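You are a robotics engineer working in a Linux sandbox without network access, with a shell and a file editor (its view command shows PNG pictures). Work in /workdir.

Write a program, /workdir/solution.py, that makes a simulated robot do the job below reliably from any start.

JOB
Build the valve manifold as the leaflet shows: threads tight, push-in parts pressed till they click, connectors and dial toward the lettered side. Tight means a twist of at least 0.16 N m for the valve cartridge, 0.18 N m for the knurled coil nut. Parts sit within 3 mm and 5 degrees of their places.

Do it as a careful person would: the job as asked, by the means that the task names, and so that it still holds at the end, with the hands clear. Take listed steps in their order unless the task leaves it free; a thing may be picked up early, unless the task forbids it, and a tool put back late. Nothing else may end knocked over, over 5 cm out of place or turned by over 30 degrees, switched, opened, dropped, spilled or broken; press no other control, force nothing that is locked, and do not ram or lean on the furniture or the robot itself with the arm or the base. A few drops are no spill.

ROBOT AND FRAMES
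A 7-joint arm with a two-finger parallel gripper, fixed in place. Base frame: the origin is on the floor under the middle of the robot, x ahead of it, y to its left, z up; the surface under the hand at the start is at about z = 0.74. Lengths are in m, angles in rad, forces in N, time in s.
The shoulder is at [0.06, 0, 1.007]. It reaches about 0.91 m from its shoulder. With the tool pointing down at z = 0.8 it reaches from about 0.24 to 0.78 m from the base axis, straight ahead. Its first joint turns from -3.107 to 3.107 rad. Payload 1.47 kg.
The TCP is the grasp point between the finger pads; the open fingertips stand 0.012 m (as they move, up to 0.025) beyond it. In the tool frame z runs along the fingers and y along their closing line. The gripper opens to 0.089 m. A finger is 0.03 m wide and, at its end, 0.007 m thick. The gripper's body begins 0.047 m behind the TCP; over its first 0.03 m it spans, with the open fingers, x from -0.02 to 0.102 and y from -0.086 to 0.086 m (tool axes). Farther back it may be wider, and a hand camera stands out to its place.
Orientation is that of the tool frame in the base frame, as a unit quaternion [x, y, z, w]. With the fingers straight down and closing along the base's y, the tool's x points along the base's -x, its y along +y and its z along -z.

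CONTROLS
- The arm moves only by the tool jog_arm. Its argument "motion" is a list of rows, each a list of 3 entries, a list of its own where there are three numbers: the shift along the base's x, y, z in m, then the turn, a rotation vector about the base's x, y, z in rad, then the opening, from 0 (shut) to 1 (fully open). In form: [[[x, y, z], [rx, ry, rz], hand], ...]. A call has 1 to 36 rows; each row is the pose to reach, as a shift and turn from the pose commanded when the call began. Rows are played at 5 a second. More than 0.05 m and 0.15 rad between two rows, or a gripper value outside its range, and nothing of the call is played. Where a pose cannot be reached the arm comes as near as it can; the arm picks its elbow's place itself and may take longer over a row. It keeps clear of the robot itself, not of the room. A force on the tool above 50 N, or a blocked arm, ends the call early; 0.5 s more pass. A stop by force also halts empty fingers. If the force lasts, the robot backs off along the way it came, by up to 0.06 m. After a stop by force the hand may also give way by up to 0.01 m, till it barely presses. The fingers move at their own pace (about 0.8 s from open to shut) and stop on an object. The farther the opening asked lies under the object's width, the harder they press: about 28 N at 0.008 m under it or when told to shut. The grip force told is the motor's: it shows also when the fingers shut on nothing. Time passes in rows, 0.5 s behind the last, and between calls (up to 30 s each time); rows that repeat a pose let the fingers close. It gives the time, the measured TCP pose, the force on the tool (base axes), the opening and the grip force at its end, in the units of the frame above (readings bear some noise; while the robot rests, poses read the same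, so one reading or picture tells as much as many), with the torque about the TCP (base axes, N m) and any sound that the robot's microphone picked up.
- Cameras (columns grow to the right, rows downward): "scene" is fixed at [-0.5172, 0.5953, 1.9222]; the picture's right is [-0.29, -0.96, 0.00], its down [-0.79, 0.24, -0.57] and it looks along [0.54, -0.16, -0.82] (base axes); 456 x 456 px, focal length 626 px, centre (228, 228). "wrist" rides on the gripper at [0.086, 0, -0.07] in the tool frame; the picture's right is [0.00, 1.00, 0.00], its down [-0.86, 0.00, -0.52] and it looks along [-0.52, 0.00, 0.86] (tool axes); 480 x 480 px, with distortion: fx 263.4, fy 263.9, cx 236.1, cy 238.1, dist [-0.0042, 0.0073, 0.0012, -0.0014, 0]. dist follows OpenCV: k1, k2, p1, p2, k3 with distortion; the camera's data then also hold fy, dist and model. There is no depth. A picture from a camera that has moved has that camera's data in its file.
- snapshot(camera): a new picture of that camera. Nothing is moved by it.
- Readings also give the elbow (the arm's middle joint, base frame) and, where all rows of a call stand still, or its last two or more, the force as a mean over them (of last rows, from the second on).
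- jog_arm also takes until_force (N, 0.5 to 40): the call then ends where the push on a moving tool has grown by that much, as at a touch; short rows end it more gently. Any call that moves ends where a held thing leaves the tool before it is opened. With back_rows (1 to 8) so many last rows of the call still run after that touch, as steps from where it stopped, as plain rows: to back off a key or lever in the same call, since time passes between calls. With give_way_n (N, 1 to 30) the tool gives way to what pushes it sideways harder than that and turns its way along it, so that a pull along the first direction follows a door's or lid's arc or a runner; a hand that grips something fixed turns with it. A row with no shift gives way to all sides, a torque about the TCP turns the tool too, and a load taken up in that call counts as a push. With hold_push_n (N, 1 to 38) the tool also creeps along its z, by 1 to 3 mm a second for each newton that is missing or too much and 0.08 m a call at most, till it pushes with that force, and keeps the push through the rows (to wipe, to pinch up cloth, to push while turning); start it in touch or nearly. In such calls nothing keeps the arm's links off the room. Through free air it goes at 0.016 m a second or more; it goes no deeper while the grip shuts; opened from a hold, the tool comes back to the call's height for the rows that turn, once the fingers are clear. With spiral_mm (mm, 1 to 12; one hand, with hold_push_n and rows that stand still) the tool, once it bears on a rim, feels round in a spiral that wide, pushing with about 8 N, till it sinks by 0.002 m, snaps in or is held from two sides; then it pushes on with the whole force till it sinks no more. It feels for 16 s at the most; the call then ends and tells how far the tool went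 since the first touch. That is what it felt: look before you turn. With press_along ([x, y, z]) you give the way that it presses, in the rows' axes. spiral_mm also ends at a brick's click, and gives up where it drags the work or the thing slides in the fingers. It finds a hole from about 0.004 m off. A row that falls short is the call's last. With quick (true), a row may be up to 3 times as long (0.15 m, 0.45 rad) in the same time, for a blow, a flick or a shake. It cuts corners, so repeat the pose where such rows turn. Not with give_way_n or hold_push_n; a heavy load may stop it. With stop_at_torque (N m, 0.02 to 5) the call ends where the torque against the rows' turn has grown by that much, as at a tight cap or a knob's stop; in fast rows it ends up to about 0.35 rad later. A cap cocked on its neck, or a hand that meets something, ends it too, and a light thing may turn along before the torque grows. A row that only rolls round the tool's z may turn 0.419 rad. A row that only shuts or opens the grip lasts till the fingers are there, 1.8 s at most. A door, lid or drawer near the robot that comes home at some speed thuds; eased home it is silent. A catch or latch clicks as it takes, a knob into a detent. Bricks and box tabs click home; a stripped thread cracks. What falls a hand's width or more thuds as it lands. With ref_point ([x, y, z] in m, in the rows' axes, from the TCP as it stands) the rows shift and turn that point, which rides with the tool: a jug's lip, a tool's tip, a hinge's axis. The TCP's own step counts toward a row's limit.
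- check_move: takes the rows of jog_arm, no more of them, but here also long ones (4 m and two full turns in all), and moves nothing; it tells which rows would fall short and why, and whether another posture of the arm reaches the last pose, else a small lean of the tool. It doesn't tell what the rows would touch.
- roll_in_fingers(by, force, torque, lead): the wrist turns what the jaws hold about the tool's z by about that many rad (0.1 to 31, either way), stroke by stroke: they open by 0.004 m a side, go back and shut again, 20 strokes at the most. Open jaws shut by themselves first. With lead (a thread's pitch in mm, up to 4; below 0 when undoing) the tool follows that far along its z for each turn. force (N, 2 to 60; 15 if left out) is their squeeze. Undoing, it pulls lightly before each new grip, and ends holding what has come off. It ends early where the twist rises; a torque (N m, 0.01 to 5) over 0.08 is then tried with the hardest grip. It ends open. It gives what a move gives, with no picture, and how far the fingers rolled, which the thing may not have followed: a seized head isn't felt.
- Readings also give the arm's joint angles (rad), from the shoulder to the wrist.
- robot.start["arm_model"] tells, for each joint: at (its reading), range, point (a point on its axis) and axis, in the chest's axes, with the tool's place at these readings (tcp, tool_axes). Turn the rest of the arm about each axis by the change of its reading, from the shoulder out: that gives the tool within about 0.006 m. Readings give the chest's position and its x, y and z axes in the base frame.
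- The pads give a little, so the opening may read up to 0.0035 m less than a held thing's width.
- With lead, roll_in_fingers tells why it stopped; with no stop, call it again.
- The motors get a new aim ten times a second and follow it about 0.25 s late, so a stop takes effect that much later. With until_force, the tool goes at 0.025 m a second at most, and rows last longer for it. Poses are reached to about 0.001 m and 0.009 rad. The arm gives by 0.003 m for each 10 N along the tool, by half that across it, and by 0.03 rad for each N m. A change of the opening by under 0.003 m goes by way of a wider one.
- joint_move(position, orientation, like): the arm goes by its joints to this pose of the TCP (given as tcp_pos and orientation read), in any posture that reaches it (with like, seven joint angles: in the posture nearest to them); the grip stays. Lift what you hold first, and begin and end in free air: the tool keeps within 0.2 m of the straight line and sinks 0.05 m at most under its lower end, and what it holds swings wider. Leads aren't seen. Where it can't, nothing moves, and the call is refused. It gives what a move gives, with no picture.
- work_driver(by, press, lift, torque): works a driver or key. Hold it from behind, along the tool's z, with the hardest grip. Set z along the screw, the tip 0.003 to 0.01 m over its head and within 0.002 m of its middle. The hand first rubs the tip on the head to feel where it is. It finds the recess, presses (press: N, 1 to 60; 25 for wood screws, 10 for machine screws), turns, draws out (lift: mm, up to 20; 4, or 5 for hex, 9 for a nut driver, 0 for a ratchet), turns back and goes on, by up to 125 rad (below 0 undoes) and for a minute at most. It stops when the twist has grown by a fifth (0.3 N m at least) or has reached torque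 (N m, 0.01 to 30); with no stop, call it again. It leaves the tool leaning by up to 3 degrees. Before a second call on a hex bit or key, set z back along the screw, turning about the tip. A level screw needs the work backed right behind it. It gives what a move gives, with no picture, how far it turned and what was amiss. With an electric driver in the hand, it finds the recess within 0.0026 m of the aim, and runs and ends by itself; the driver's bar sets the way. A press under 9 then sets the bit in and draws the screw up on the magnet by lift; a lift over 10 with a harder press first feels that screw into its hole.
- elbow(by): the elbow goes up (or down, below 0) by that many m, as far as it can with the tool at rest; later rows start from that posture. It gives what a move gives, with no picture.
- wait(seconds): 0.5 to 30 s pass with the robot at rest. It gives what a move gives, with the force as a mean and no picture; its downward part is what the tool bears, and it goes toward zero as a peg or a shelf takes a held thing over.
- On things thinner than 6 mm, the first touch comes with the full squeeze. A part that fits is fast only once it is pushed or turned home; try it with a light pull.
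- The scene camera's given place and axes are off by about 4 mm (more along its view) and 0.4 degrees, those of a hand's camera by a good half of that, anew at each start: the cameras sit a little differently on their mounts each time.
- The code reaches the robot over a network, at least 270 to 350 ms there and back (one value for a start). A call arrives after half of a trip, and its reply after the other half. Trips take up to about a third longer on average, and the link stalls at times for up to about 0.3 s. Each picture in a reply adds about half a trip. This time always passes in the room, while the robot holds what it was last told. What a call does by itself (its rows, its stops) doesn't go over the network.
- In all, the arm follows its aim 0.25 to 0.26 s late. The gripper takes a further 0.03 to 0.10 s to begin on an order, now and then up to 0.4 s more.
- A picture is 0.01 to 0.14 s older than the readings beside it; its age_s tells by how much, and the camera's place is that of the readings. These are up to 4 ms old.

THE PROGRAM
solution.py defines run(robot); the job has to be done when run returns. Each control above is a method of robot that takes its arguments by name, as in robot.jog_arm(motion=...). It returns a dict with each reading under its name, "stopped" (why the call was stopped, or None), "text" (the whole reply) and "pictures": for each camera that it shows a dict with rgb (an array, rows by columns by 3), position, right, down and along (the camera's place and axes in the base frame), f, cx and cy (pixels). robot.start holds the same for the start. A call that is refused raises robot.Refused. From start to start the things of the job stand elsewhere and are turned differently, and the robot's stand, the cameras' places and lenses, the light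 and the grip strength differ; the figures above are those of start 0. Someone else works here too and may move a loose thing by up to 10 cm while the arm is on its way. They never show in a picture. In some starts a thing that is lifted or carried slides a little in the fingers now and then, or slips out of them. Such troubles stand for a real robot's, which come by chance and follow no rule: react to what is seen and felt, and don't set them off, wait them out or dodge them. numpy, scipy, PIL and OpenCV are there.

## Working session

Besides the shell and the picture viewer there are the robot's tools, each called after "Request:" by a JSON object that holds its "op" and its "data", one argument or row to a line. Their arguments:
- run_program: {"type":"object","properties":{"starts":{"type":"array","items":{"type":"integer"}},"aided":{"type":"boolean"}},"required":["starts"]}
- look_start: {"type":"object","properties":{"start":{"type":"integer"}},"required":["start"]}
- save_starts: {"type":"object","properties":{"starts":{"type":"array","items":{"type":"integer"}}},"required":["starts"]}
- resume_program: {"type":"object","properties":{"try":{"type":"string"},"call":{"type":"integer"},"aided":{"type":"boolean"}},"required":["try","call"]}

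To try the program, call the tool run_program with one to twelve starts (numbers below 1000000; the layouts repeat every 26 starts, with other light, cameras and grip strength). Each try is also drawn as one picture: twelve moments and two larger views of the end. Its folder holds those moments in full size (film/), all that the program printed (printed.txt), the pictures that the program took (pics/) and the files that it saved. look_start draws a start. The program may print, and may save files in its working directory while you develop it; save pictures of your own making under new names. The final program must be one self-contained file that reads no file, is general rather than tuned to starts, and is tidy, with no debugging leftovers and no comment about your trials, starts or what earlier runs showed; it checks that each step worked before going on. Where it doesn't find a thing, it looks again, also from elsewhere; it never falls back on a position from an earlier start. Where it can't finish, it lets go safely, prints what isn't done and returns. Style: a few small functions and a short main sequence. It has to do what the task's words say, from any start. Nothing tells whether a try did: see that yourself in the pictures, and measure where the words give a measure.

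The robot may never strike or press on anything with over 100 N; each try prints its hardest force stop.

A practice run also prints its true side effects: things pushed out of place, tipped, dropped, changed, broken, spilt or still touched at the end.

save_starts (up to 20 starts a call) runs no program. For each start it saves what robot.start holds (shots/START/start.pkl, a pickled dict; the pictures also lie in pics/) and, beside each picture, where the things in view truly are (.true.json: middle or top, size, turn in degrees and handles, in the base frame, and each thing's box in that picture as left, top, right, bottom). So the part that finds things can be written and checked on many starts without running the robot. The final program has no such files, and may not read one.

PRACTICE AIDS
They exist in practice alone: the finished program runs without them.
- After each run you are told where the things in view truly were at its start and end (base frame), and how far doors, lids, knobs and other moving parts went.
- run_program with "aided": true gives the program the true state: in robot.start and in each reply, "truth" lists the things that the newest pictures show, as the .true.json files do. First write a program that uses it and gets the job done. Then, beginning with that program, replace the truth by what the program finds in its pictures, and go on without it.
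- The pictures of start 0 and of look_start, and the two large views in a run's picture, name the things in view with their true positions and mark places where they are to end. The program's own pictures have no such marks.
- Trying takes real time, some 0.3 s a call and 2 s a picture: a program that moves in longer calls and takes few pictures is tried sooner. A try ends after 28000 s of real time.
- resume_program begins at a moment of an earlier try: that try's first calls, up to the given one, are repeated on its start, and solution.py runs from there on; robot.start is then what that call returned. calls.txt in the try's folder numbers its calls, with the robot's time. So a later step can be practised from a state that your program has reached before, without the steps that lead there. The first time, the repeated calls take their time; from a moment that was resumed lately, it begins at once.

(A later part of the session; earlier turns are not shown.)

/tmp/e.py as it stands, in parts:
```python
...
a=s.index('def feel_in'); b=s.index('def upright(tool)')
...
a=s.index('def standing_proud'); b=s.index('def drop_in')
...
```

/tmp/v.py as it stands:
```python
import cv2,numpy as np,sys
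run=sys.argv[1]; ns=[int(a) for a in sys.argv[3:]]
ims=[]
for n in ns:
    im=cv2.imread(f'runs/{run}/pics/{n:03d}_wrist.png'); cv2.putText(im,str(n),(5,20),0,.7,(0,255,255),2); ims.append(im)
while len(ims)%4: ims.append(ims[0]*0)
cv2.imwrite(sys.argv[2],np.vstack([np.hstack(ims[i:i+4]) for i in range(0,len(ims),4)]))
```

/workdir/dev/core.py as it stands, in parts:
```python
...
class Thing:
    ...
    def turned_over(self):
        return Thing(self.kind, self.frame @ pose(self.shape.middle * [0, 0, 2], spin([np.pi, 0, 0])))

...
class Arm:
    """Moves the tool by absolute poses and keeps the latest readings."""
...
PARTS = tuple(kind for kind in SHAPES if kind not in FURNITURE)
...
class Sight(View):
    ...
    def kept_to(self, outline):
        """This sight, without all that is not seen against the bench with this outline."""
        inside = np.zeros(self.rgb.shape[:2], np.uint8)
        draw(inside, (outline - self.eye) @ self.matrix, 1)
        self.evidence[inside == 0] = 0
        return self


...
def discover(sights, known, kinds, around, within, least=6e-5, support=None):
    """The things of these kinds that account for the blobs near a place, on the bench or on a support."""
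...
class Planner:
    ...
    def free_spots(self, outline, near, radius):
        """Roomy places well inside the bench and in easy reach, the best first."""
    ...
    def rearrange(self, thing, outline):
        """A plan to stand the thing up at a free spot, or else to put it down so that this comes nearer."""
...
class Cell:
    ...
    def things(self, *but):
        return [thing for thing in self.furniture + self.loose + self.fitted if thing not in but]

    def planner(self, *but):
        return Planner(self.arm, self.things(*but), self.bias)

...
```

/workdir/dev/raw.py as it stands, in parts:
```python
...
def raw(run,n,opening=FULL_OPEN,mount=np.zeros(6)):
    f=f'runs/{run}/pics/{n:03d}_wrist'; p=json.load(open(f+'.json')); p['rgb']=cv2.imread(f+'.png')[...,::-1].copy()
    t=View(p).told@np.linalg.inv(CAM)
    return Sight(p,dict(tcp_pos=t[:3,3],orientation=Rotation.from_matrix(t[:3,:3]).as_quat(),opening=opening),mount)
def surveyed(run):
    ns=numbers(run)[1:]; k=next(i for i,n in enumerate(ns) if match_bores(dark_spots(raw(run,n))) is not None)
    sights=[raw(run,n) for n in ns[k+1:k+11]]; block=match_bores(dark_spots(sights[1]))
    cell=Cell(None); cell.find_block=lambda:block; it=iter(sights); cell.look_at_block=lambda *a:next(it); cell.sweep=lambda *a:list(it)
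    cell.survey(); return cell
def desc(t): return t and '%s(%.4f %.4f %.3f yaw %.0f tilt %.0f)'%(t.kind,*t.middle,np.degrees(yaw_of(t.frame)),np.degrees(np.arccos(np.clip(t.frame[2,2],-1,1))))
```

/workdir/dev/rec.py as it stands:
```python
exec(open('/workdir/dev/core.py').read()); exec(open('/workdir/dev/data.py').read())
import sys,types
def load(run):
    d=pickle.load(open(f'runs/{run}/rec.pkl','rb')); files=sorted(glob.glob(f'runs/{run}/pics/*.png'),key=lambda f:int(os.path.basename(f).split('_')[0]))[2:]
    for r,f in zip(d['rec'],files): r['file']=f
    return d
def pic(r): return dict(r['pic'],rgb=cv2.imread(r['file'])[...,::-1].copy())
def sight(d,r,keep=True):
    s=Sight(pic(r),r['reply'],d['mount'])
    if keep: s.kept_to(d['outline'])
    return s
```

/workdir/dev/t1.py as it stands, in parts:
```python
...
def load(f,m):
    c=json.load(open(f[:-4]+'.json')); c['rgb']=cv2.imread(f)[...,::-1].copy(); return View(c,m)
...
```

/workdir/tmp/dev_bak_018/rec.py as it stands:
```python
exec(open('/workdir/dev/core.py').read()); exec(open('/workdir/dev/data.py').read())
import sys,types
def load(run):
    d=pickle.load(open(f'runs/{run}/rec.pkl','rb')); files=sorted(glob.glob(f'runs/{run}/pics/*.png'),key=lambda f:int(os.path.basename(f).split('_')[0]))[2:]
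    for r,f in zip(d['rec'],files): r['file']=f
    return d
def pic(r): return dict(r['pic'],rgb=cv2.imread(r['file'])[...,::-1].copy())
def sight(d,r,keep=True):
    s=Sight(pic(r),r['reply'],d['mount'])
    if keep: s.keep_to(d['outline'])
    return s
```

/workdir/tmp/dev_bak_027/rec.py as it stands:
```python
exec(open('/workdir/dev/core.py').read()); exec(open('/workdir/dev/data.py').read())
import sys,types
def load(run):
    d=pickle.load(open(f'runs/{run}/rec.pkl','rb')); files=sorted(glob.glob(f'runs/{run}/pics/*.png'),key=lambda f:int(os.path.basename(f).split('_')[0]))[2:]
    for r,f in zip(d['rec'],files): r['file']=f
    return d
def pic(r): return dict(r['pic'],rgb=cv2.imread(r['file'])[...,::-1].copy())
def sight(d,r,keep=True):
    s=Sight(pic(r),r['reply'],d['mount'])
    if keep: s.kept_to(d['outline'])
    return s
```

View /workdir/tmp/a.png

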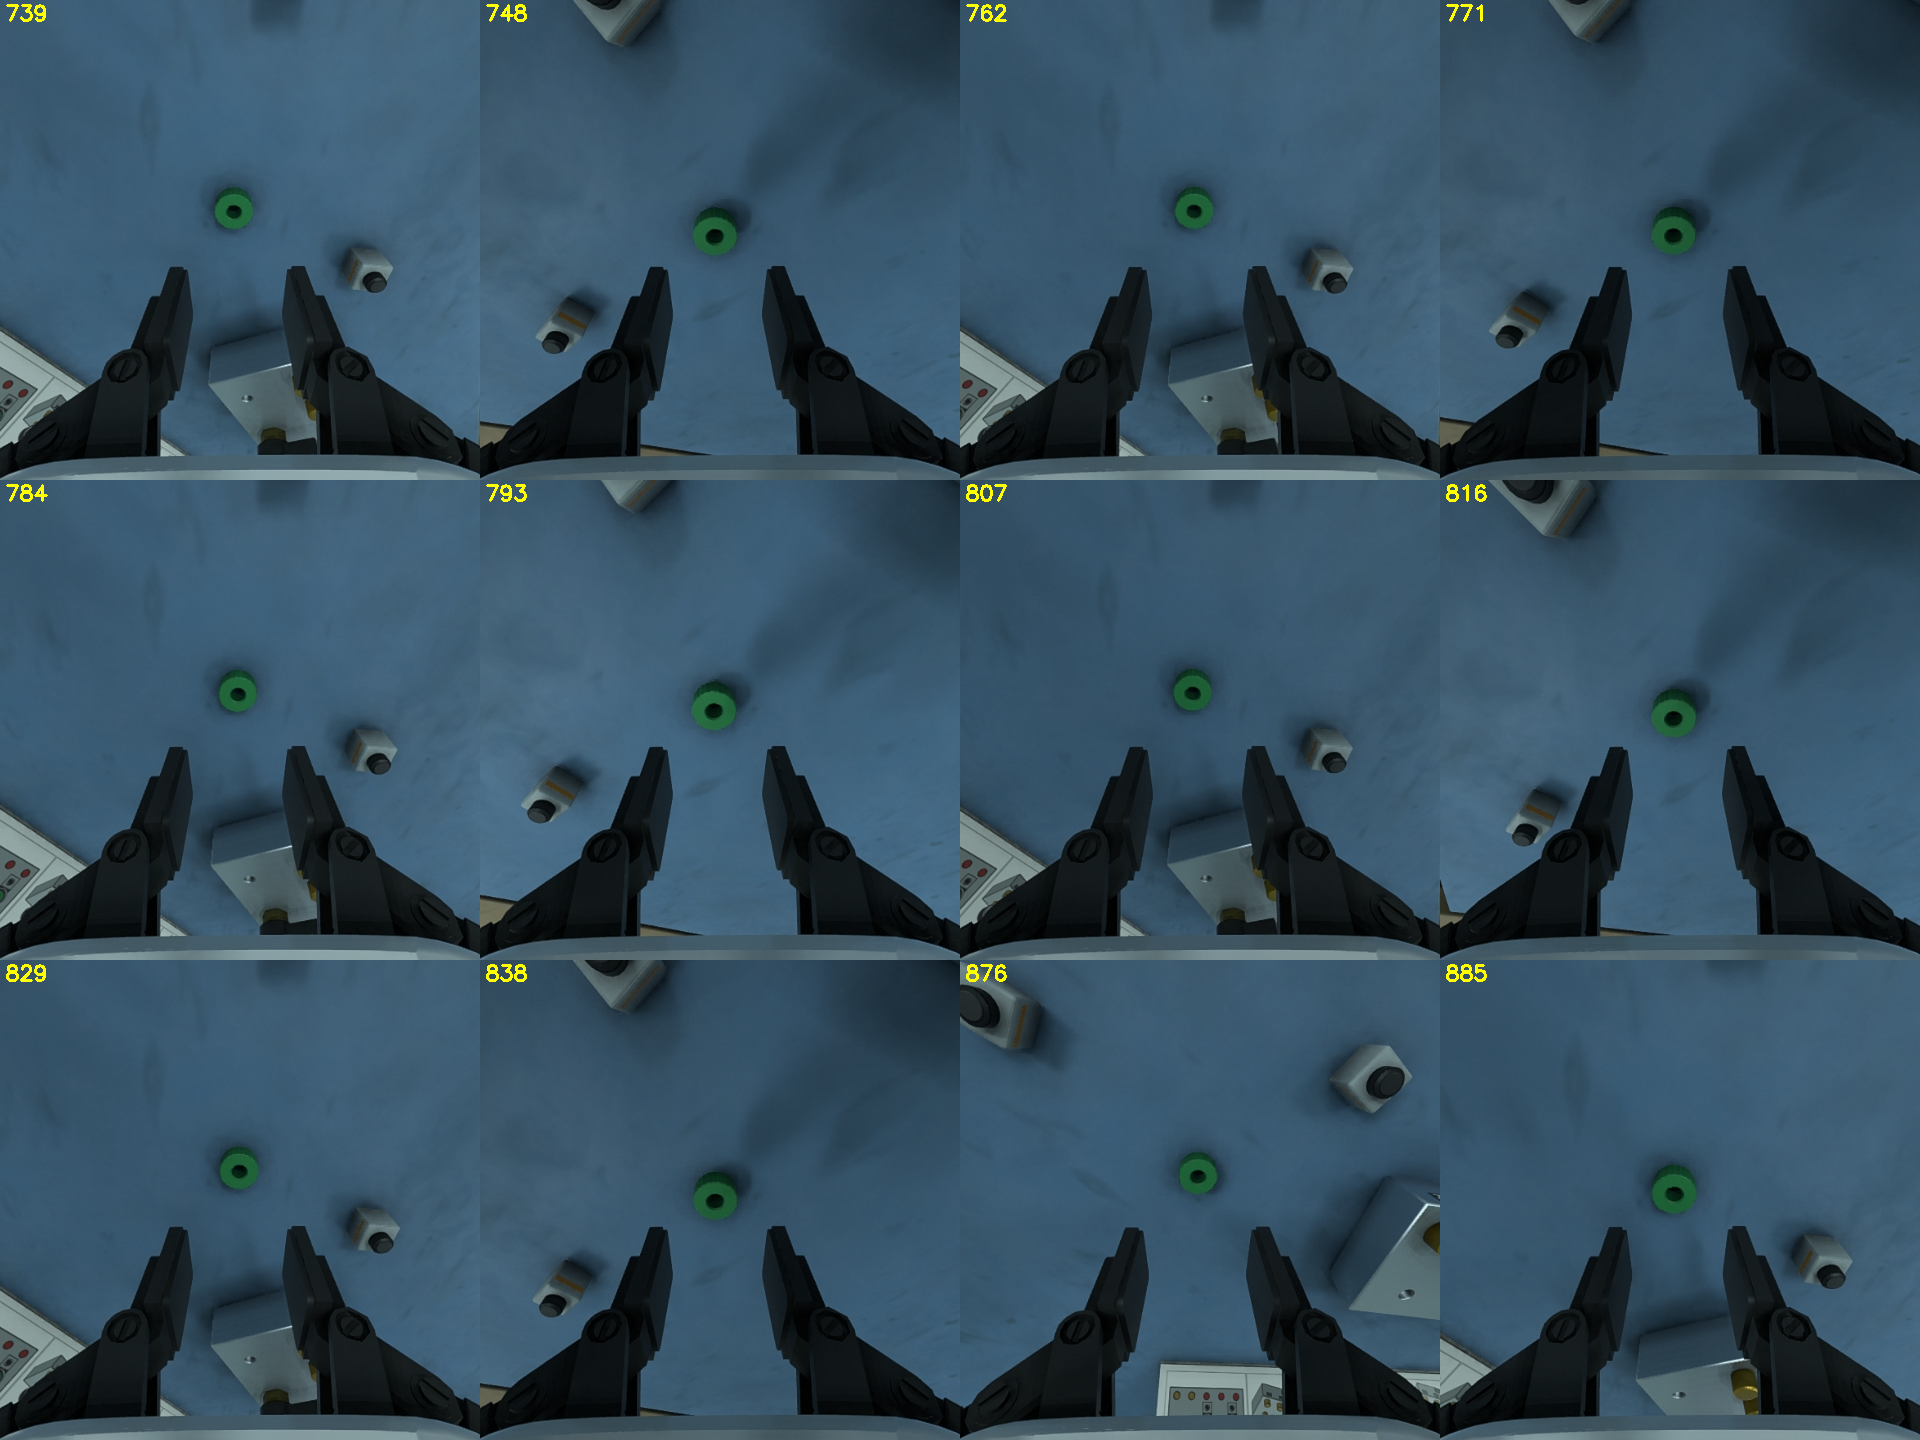

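```bash
cd /workdir; cat > dev/t60.py <<'E'
exec(open('/workdir/dev/raw.py').read())
run='032_start251'
cell=surveyed(run)
st=pickle.load(open('shots/17/start.pkl','rb'))
class R: start=st
cell.arm=Arm(R)
print(cell.mount*1000)
for t in cell.loose: print(desc(t))
cell.loose=[t for t in cell.loose if t.kind in('connector','gauge')]
for a,b in((739,743),(762,766),(876,880)):
    sights=[raw(run,n,0.044,cell.mount).kept_to(cell.outline) for n in (a,b)]
    f=discover(sights,cell.things(),PARTS,np.array([.58,.2,.74]),0.13)
    print([desc(t) for t in f])
    nut=f[0].turned_over()
    P=cell.planner()
    plan=P.rearrange(nut,cell.outline)
    print(desc(Thing('nut',plan.goal)),np.arcsin(plan.grasp[2,0]),P.free_spots(cell.outline,nut.middle,nut.shape.radius))
pickle.dump(dict(things=[(t.kind,t.frame) for t in cell.things()],outline=cell.outline,nut=nut.frame,mount=cell.mount),open('tmp/n251.pkl','wb'))
E
time python dev/t60.py; python /tmp/v.py 032_start251 tmp/a.png 586 635 1018 1024;  python - <<'E'
import cv2,numpy as np
ims=[cv2.resize(cv2.imread(f'/workdir/runs/032_start251/pics/{n:03d}_wrist.png')[240:380,170:310],None,fx=4,fy=4,interpolation=cv2.INTER_CUBIC) for n in (586,635,1024)]
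cv2.imwrite('/workdir/tmp/a.png',np.clip(np.hstack(ims)*2.0,0,255).astype('uint8'))
E
```

```text
[-1.648  0.039  3.634 -3.136  6.311  8.191]
coil(0.3665 0.2551 0.760 yaw 112 tilt 0)
gauge(0.2565 0.3957 0.773 yaw 120 tilt 0)
coil(0.6982 0.1686 0.760 yaw 22 tilt 0)
cartridge(0.0524 0.7802 0.778 yaw -180 tilt 0)
cartridge(0.1150 0.5379 0.778 yaw 79 tilt 0)
connector(0.4598 0.1898 0.757 yaw 15 tilt 0)
bung(0.4048 0.5546 0.752 yaw -11 tilt 0)
nut(0.4057 0.1488 0.747 yaw 153 tilt 0)
nut(0.5188 0.1625 0.747 yaw 4 tilt 0)
connector(0.6039 0.0405 0.757 yaw 109 tilt 0)
stopper(0.1781 0.4201 0.751 yaw 135 tilt 0)
strainer(0.3270 0.3532 0.749 yaw 20 tilt 0)
bung(0.1655 0.4550 0.750 yaw 37 tilt 90)
stopper(0.0193 0.5920 0.751 yaw 34 tilt 0)
stopper(0.2745 0.6468 0.751 yaw 29 tilt 0)
strainer(0.6193 0.2547 0.749 yaw 3 tilt 0)
poppet(0.5745 0.4747 0.751 yaw 78 tilt 0)
poppet(0.2398 0.7400 0.751 yaw 140 tilt 0)
['nut(0.5805 0.1796 0.747 yaw 21 tilt 0)']
nut(0.5800 0.1800 0.748 yaw 139 tilt 180) 0.0 [array([0.58, 0.18]), array([0.6 , 0.26]), array([0.64, 0.14]), array([0.54, 0.12]), array([0.52, 0.24]), array([0.36, 0.26]), array([0.32, 0.32]), array([0.56, 0.32])]
['nut(0.5805 0.1792 0.747 yaw 119 tilt 0)']
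nut(0.5800 0.1800 0.748 yaw -41 tilt 180) 0.0 [array([0.58, 0.18]), array([0.6 , 0.26]), array([0.64, 0.14]), array([0.54, 0.12]), array([0.52, 0.24]), array([0.36, 0.26]), array([0.32, 0.32]), array([0.56, 0.32])]
['nut(0.5797 0.1812 0.747 yaw -9 tilt 0)']
nut(0.5800 0.1800 0.748 yaw 139 tilt 180) 0.0 [array([0.58, 0.18]), array([0.6 , 0.26]), array([0.64, 0.14]), array([0.54, 0.12]), array([0.52, 0.24]), array([0.36, 0.26]), array([0.32, 0.32]), array([0.56, 0.32])]
real	0m22.338s
user	0m22.794s
sys	0m0.212s
```

View /workdir/tmp/a.png

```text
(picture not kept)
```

```bash
cd /workdir; for f in runs/0{28,29,30,31}*/log.txt; do echo $f; awk '/^FIT nut/{p=1} /^FIT conn/{p=0} p' $f | grep -E "feel_in|TROUBLE|roll" | grep -v picture | cut -c1-210 | sed 's/feel_to<//; s/jog<//' | awk '/roll/{if(r++<1)print;next}{r=0;print}' ; done 2>/dev/null | cut -c1-200 | head -90
```

```text
runs/028_start151/log.txt
TROUBLE no nut can be taken
  #457 1077.5 feel_in<fit [0.3216, 0.4742, 0.874] e -0.2 0.6 0.1 r -1 2 -0 F [0.7, 0.8, -0.1] T [0.0, 0.01, 0.01] w 0.0277 27.3  
  #458 1079.0 feel_in<fit [0.3216, 0.4739, 0.8622] e -0.3 0.8 -0.2 r -2 3 -2 F [0.5, -0.6, 0.2] T [0.01, -0.01, 0.01] w 0.0277 26.6  
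TROUBLE the thread of the nut does not take
  #538 1245.6 feel_in<fit [0.3225, 0.474, 0.8742] e 0.3 -0.1 0.1 r -2 -1 -2 F [0.3, 0.4, -0.3] T [-0.01, 0.0, 0.0] w 0.0276 27.0  
  #539 1247.1 feel_in<fit [0.3225, 0.4746, 0.8684] e 0.5 0.4 5.8 r -2 -1 -2 F [-0.1, -0.2, 0.0] T [-0.01, 0.0, 0.01] w 0.0276 26.9 stopped in row 3: the force on the tool changed by as much as was a
  #540 1274.9 roll<tighten<screw_home<fit [0.3225, 0.4743, 0.8688] e 0.0 0.0 0.0 r 0 0 0 F [-0.07, 0.0, 0.0] T [-0.03, -0.02, 0.01] w 0.0411 0.1  {'fingers rolled': 6.004, 'strokes': 4}
TROUBLE the thread of the nut does not take
  #718 1970.2 feel_in<fit [0.3223, 0.474, 0.8739] e 0.3 -0.3 0.3 r 3 2 -3 F [-0.1, -0.8, -0.5] T [-0.02, -0.02, -0.02] w 0.0273 26.5  
  #719 1971.6 feel_in<fit [0.3224, 0.4744, 0.8626] e 0.6 -0.3 0.5 r 3 2 -1 F [0.2, 0.6, -0.5] T [-0.02, 0.01, 0.0] w 0.0273 26.8  
TROUBLE the thread of the nut does not take
  #845 2230.5 feel_in<fit [0.3225, 0.4745, 0.875] e 0.3 0.1 0.5 r -1 2 -2 F [0.9, -0.3, -0.3] T [-0.02, 0.02, 0.01] w 0.028 26.8  
  #846 2232.0 feel_in<fit [0.322, 0.475, 0.8702] e 0.1 0.7 7.2 r -1 2 -2 F [-0.4, 0.3, -0.1] T [-0.02, 0.0, -0.01] w 0.028 26.6 stopped in row 3: the force on the tool changed by as much as was aske
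  #847 2260.1 roll<tighten<screw_home<fit [0.3216, 0.4742, 0.8688] e 0.0 0.0 0.0 r 0 0 0 F [-0.09, 0.23, 0.05] T [0.01, 0.05, 0.01] w 0.0419 0.1  {'fingers rolled': 6.004, 'strokes': 4}
runs/028_start152/log.txt
TROUBLE no nut can be taken
  #410  969.5 feel_in<fit [0.3214, 0.4747, 0.873] e 0.3 0.5 -0.4 r -2 -1 1 F [0.0, 0.3, -0.1] T [0.02, 0.03, -0.01] w 0.0271 24.2  
  #411  971.0 feel_in<fit [0.3216, 0.4749, 0.8684] e 0.8 1.2 6.5 r -2 -1 1 F [-0.1, 0.3, -0.6] T [0.0, -0.01, 0.0] w 0.0271 23.7 stopped in row 3: the force on the tool changed by as much as was ask
  #412  998.8 roll<tighten<screw_home<fit [0.322, 0.4745, 0.8673] e 0.0 0.0 0.0 r 0 0 0 F [-0.09, 0.22, -0.27] T [-0.02, 0.0, 0.0] w 0.0411 0.0  {'fingers rolled': 6.004, 'strokes': 4}
TROUBLE the thread of the nut does not take
  #560 1641.0 feel_in<fit [0.3212, 0.4744, 0.8744] e -0.4 0.1 0.4 r 2 1 3 F [0.6, -0.1, 0.1] T [0.01, 0.01, 0.02] w 0.0275 23.8  
  #561 1642.5 feel_in<fit [0.3216, 0.4741, 0.8698] e -0.3 -0.2 7.3 r 2 1 3 F [-0.2, -0.4, 1.0] T [-0.01, 0.01, 0.01] w 0.0275 23.5 stopped in row 3: the force on the tool changed by as much as was a
  #562 1670.5 roll<tighten<screw_home<fit [0.3217, 0.4742, 0.868] e 0.0 0.0 0.0 r 0 0 0 F [0.08, -0.2, -0.01] T [0.03, 0.0, 0.01] w 0.042 0.0  {'fingers rolled': 6.004, 'strokes': 4}
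runs/028_start153/log.txt
  #301  708.7 feel_in<fit [0.393, 0.4754, 0.8751] e 0.3 0.3 0.6 r -1 2 -2 F [-0.6, 0.2, 0.5] T [-0.01, 0.0, -0.02] w 0.0271 21.2  
  #302  710.2 feel_in<fit [0.3923, 0.475, 0.8627] e -0.1 0.3 -0.3 r -2 -1 -0 F [-0.2, 0.7, 0.0] T [0.0, 0.06, 0.01] w 0.0271 20.8  
TROUBLE the thread of the nut does not take
  #430  959.4 feel_in<fit [0.3928, 0.4744, 0.8733] e -0.2 -0.9 -0.4 r 0 0 -3 F [-1.2, -0.6, 0.1] T [0.03, 0.02, 0.0] w 0.0273 20.9  
  #431  960.8 feel_in<fit [0.3926, 0.4751, 0.8693] e -0.7 -1.1 7.1 r 0 0 -3 F [-0.6, -0.2, 0.8] T [-0.01, 0.01, -0.04] w 0.0273 20.8 stopped in row 3: the force on the tool changed by as much as was
  #432  979.9 roll<tighten<screw_home<fit [0.3927, 0.4752, 0.8679] e 0.0 0.0 0.0 r 0 0 0 F [0.05, -0.02, -0.03] T [0.03, 0.05, -0.02] w 0.0417 0.0  {'fingers rolled': 6.004, 'strokes': 3}
runs/028_start155/log.txt
TROUBLE no nut can be taken
  #434 1040.9 feel_in<fit [0.3932, 0.4743, 0.8731] e 0.6 -0.1 0.2 r 4 0 -2 F [0.0, 0.2, 0.4] T [0.0, 0.05, 0.01] w 0.0271 25.1  
  #435 1042.3 feel_in<fit [0.3916, 0.4747, 0.8677] e -0.4 0.2 6.3 r 4 0 -2 F [0.8, 0.0, -0.7] T [0.02, -0.04, 0.0] w 0.0271 24.6 stopped in row 3: the force on the tool changed by as much as was ask
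  #436 1061.4 roll<tighten<screw_home<fit [0.3916, 0.4744, 0.8668] e 0.0 0.0 0.0 r 0 0 0 F [-0.02, -0.14, -0.16] T [0.0, 0.01, 0.03] w 0.0414 0.1  {'fingers rolled': 6.004, 'strokes': 3}
TROUBLE the thread of the nut does not take
  #583 1700.9 feel_in<fit [0.3922, 0.4751, 0.8755] e -0.5 0.2 1.1 r 4 0 -3 F [-0.2, 0.2, -0.4] T [0.03, 0.03, -0.01] w 0.0273 25.4  
  #584 1702.3 feel_in<fit [0.3925, 0.4744, 0.8702] e -0.8 -0.4 7.3 r 2 1 -3 F [-0.4, -0.8, 0.5] T [0.06, -0.03, 0.01] w 0.0273 24.7 stopped in row 3: the force on the tool changed by as much as was 
  #585 1721.2 roll<tighten<screw_home<fit [0.3926, 0.4752, 0.8683] e 0.0 0.0 0.0 r 0 0 0 F [0.05, -0.2, -0.24] T [-0.01, -0.02, -0.02] w 0.0413 0.0  {'fingers rolled': 6.004, 'strokes': 3}
runs/029*/log.txt
runs/030_start179/log.txt
runs/030_start182/log.txt
  #618 1335.3 feel_in<fit [0.2869, 0.5112, 0.8749] e 0.9 0.5 0.2 r 4 0 -4 F [0.0, 0.1, -0.9] T [0.0, 0.01, -0.05] w 0.027 28.3  
  #619 1336.7 feel_in<fit [0.2866, 0.5104, 0.8702] e 1.5 0.2 7.0 r 1 -2 -4 F [1.0, 0.7, -2.0] T [0.02, -0.04, 0.01] w 0.027 28.2 stopped in row 3: the force on the tool changed by as much as was ask
  #620 1364.4 roll<tighten<screw_home<fit [0.2864, 0.5104, 0.8694] e 0.0 0.0 0.0 r 0 0 0 F [-0.05, 0.08, 0.1] T [0.01, 0.01, 0.0] w 0.0412 0.1  {'fingers rolled': 6.004, 'strokes': 4}
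  #664 1545.1 feel_in<fit [0.3389, 0.4563, 0.8739] e -0.6 -0.3 -0.1 r -1 2 5 F [0.1, -0.2, -0.8] T [0.01, 0.0, 0.03] w 0.0281 28.7  
  #665 1546.5 feel_in<fit [0.3399, 0.4559, 0.8697] e -0.3 -1.0 7.2 r -1 2 2 F [0.7, -0.7, 1.3] T [-0.02, -0.02, -0.01] w 0.0281 28.0 stopped in row 3: the force on the tool changed by as much as was
  #666 1574.6 roll<tighten<screw_home<fit [0.34, 0.4563, 0.8687] e 0.0 0.0 0.0 r 0 0 0 F [-0.11, 0.04, 0.06] T [0.0, 0.01, 0.0] w 0.0418 0.0  {'fingers rolled': 6.004, 'strokes': 4}
runs/030_start184/log.txt
  #615 1307.3 feel_in<fit [0.5137, 0.1088, 0.8749] e 0.4 -0.1 1.4 r 4 1 -2 F [0.3, 0.0, 0.3] T [0.01, 0.03, 0.02] w 0.0281 28.1  {'hardest press of base, trunk or arm so far': '53 N'}
  #616 1308.7 feel_in<fit [0.5128, 0.1086, 0.8693] e -0.2 -0.4 7.3 r 4 -1 -2 F [0.1, 0.3, -0.2] T [0.02, 0.02, -0.02] w 0.0281 28.2 stopped in row 3: the force on the tool changed by as much as was 
  #617 1336.5 roll<tighten<screw_home<fit [0.5132, 0.1088, 0.8682] e 0.0 0.0 0.0 r 0 0 0 F [0.1, -0.04, -0.15] T [0.0, -0.02, -0.03] w 0.0419 0.0  {'hardest press of base, trunk or arm so far': '53 N'
  #660 1509.3 feel_in<fit [0.5148, 0.0337, 0.8719] e 1.3 0.7 -0.3 r 0 0 1 F [1.0, 0.5, 0.3] T [0.01, 0.02, -0.02] w 0.0276 28.1  {'hardest press of base, trunk or arm so far': '53 N'}
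  #661 1510.7 feel_in<fit [0.514, 0.0326, 0.8681] e 1.8 0.2 7.4 r -0 -2 -1 F [0.5, 1.3, 0.8] T [-0.01, -0.05, 0.01] w 0.0271 28.0 stopped in row 3: the force on the tool changed by as much as was as
  #662 1538.5 roll<tighten<screw_home<fit [0.5138, 0.033, 0.8663] e 0.0 0.0 0.0 r 0 0 0 F [-0.04, -0.17, -0.23] T [0.01, -0.01, -0.03] w 0.0412 0.1  {'hardest press of base, trunk or arm so far': '53 
runs/030_start189/log.txt
runs/030_start198/log.txt
  #594 1289.8 feel_in<fit [0.4633, 0.5451, 0.8744] e 0.1 -0.0 -0.3 r 2 1 -0 F [0.1, -0.1, -0.3] T [0.01, -0.02, 0.02] w 0.0275 28.4  
  #595 1291.3 feel_in<fit [0.4631, 0.5449, 0.8703] e 0.0 -0.3 7.1 r 2 1 -0 F [1.1, -1.0, -0.8] T [-0.02, 0.01, 0.0] w 0.0275 28.0 stopped in row 3: the force on the tool changed by as much as was as
  #596 1310.4 roll<tighten<screw_home<fit [0.4631, 0.545, 0.8688] e 0.0 0.0 0.0 r 0 0 0 F [0.1, -0.07, 0.04] T [0.02, 0.01, -0.03] w 0.0416 0.1  {'fingers rolled': 6.004, 'strokes': 3}
  #640 1503.5 feel_in<fit [0.5162, 0.4923, 0.8729] e -0.3 1.0 -0.3 r -3 1 1 F [0.1, 0.0, -0.1] T [-0.02, 0.0, 0.01] w 0.028 27.5  
  #641 1505.0 feel_in<fit [0.517, 0.4911, 0.8691] e 0.1 0.8 7.4 r -2 -1 1 F [0.2, 0.1, -0.2] T [-0.03, -0.03, -0.01] w 0.028 27.9 stopped in row 3: the force on the tool changed by as much as was as
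  #642 1524.2 roll<tighten<screw_home<fit [0.5172, 0.4915, 0.8678] e 0.0 0.0 0.0 r 0 0 0 F [-0.09, 0.17, -0.06] T [0.0, 0.02, 0.04] w 0.042 0.0  {'fingers rolled': 6.004, 'strokes': 3}
runs/031_start179/log.txt
TROUBLE the part slipped in the fingers
  #752 1466.5 feel_in<fit [0.3938, 0.4734, 0.8725] e 0.9 -0.5 -0.4 r -1 -3 -5 F [-0.1, 0.4, 0.3] T [-0.01, 0.0, 0.01] w 0.0271 28.0  
  #753 1467.9 feel_in<fit [0.3923, 0.4741, 0.8686] e 0.2 -0.4 7.2 r 0 -4 -5 F [-0.6, 0.8, 0.4] T [0.04, 0.0, 0.01] w 0.0271 29.0 stopped in row 3: the force on the tool changed by as much as was ask
  #754 1487.0 roll<tighten<screw_home<fit [0.3929, 0.4744, 0.8669] e 0.0 0.0 0.0 r 0 0 0 F [0.04, 0.0, -0.24] T [-0.03, 0.01, -0.02] w 0.0412 0.0  {'fingers rolled': 6.004, 'strokes': 3}
  #825 1713.4 feel_in<fit [0.4457, 0.4201, 0.8735] e -0.9 -0.1 -0.4 r -4 -2 -3 F [0.1, 0.7, -0.1] T [0.01, 0.01, -0.02] w 0.027 28.1  
  #826 1714.9 feel_in<fit [0.4465, 0.4208, 0.8696] e -1.1 0.4 7.2 r -4 -2 -3 F [0.2, 0.2, 0.4] T [0.02, 0.01, 0.0] w 0.027 27.8 stopped in row 3: the force on the tool changed by as much as was aske
  #827 1734.0 roll<tighten<screw_home<fit [0.4462, 0.4204, 0.8684] e 0.0 0.0 0.0 r 0 0 0 F [-0.01, 0.09, 0.24] T [-0.03, -0.02, 0.01] w 0.0415 0.0  {'fingers rolled': 6.004, 'strokes': 3}
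runs/031_start184/log.txt
  #564 1138.7 feel_in<fit [0.5141, 0.1097, 0.8752] e 0.1 0.1 1.2 r -2 -0 2 F [-0.1, 0.5, -0.2] T [0.01, -0.02, 0.0] w 0.0273 27.9  
  #565 1140.3 feel_in<fit [0.5135, 0.1088, 0.8659] e -0.4 -0.7 3.4 r -2 2 2 F [-1.6, -0.7, 0.3] T [0.03, 0.02, -0.02] w 0.0273 27.6 stopped in row 3: the force on the tool changed by as much as was 
  #566 1168.1 roll<tighten<screw_home<fit [0.5127, 0.1086, 0.8642] e 0.0 0.0 0.0 r 0 0 0 F [-0.1, 0.24, -0.13] T [-0.05, -0.01, -0.01] w 0.0413 0.0  {'fingers rolled': 6.004, 'strokes': 4}
  #609 1338.6 feel_in<fit [0.5133, 0.033, 0.8736] e -0.3 -0.3 0.3 r 0 0 -2 F [-0.5, -0.5, 0.6] T [0.0, 0.01, 0.03] w 0.0277 27.5  
  #610 1340.0 feel_in<fit [0.5133, 0.0327, 0.869] e -0.6 -1.0 7.2 r 0 0 -2 F [0.4, 0.8, 0.5] T [0.0, 0.02, 0.0] w 0.0277 27.6 stopped in row 3: the force on the tool changed by as much as was asked 
  #611 1367.8 roll<tighten<screw_home<fit [0.5133, 0.0324, 0.8678] e 0.0 0.0 0.0 r 0 0 0 F [-0.1, -0.04, 0.06] T [0.03, 0.02, 0.03] w 0.0419 0.0  {'fingers rolled': 6.004, 'strokes': 4}
runs/031_start189/log.txt
  #507  992.3 feel_in<fit [0.4277, 0.4388, 0.8743] e 0.4 -0.2 0.0 r 1 3 -1 F [0.8, -0.6, 0.6] T [0.0, 0.04, -0.01] w 0.0274 27.7  
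  #508  993.8 feel_in<fit [0.4277, 0.4389, 0.8698] e 0.8 -0.3 7.0 r 1 3 -1 F [0.3, 0.3, 0.5] T [0.02, -0.03, -0.01] w 0.0274 27.8 stopped in row 3: the force on the tool changed by as much as was as
  #509 1022.2 roll<tighten<screw_home<fit [0.4274, 0.4387, 0.8685] e 0.0 0.0 0.0 r 0 0 0 F [-0.08, -0.08, 0.14] T [0.04, 0.02, 0.02] w 0.041 0.0  {'fingers rolled': 6.004, 'strokes': 4}
  #556 1201.6 feel_in<fit [0.4819, 0.3844, 0.8739] e 1.0 -0.6 0.2 r -1 2 -0 F [-0.2, 0.1, 0.6] T [-0.02, 0.0, 0.02] w 0.0272 28.0  
  #557 1203.0 feel_in<fit [0.4809, 0.3848, 0.8696] e 1.1 -0.8 7.4 r -3 1 -0 F [0.1, -0.3, 0.4] T [-0.02, -0.03, 0.01] w 0.0272 28.3 stopped in row 3: the force on the tool changed by as much as was 
  #558 1221.9 roll<tighten<screw_home<fit [0.4817, 0.3856, 0.8684] e 0.0 0.0 0.0 r 0 0 0 F [0.0, 0.04, -0.1] T [-0.03, -0.01, 0.03] w 0.0411 0.1  {'fingers rolled': 6.004, 'strokes': 3}
runs/031_start212/log.txt
  #526 1033.2 feel_in<fit [0.5133, 0.1075, 0.8741] e 0.2 0.3 0.5 r -2 2 -2 F [-0.5, -0.4, -0.4] T [-0.02, -0.02, 0.01] w 0.0273 27.4  
  #527 1034.7 feel_in<fit [0.5129, 0.108, 0.8692] e -0.1 1.1 7.1 r -2 2 0 F [0.7, -0.1, 0.8] T [0.02, 0.03, 0.01] w 0.0273 27.6 stopped in row 3: the force on the tool changed by as much as was aske
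  #528 1062.7 roll<tighten<screw_home<fit [0.5125, 0.1076, 0.8682] e 0.0 0.0 0.0 r 0 0 0 F [-0.06, 0.13, 0.01] T [0.04, 0.01, 0.02] w 0.041 0.0  {'fingers rolled': 6.004, 'strokes': 4}
```

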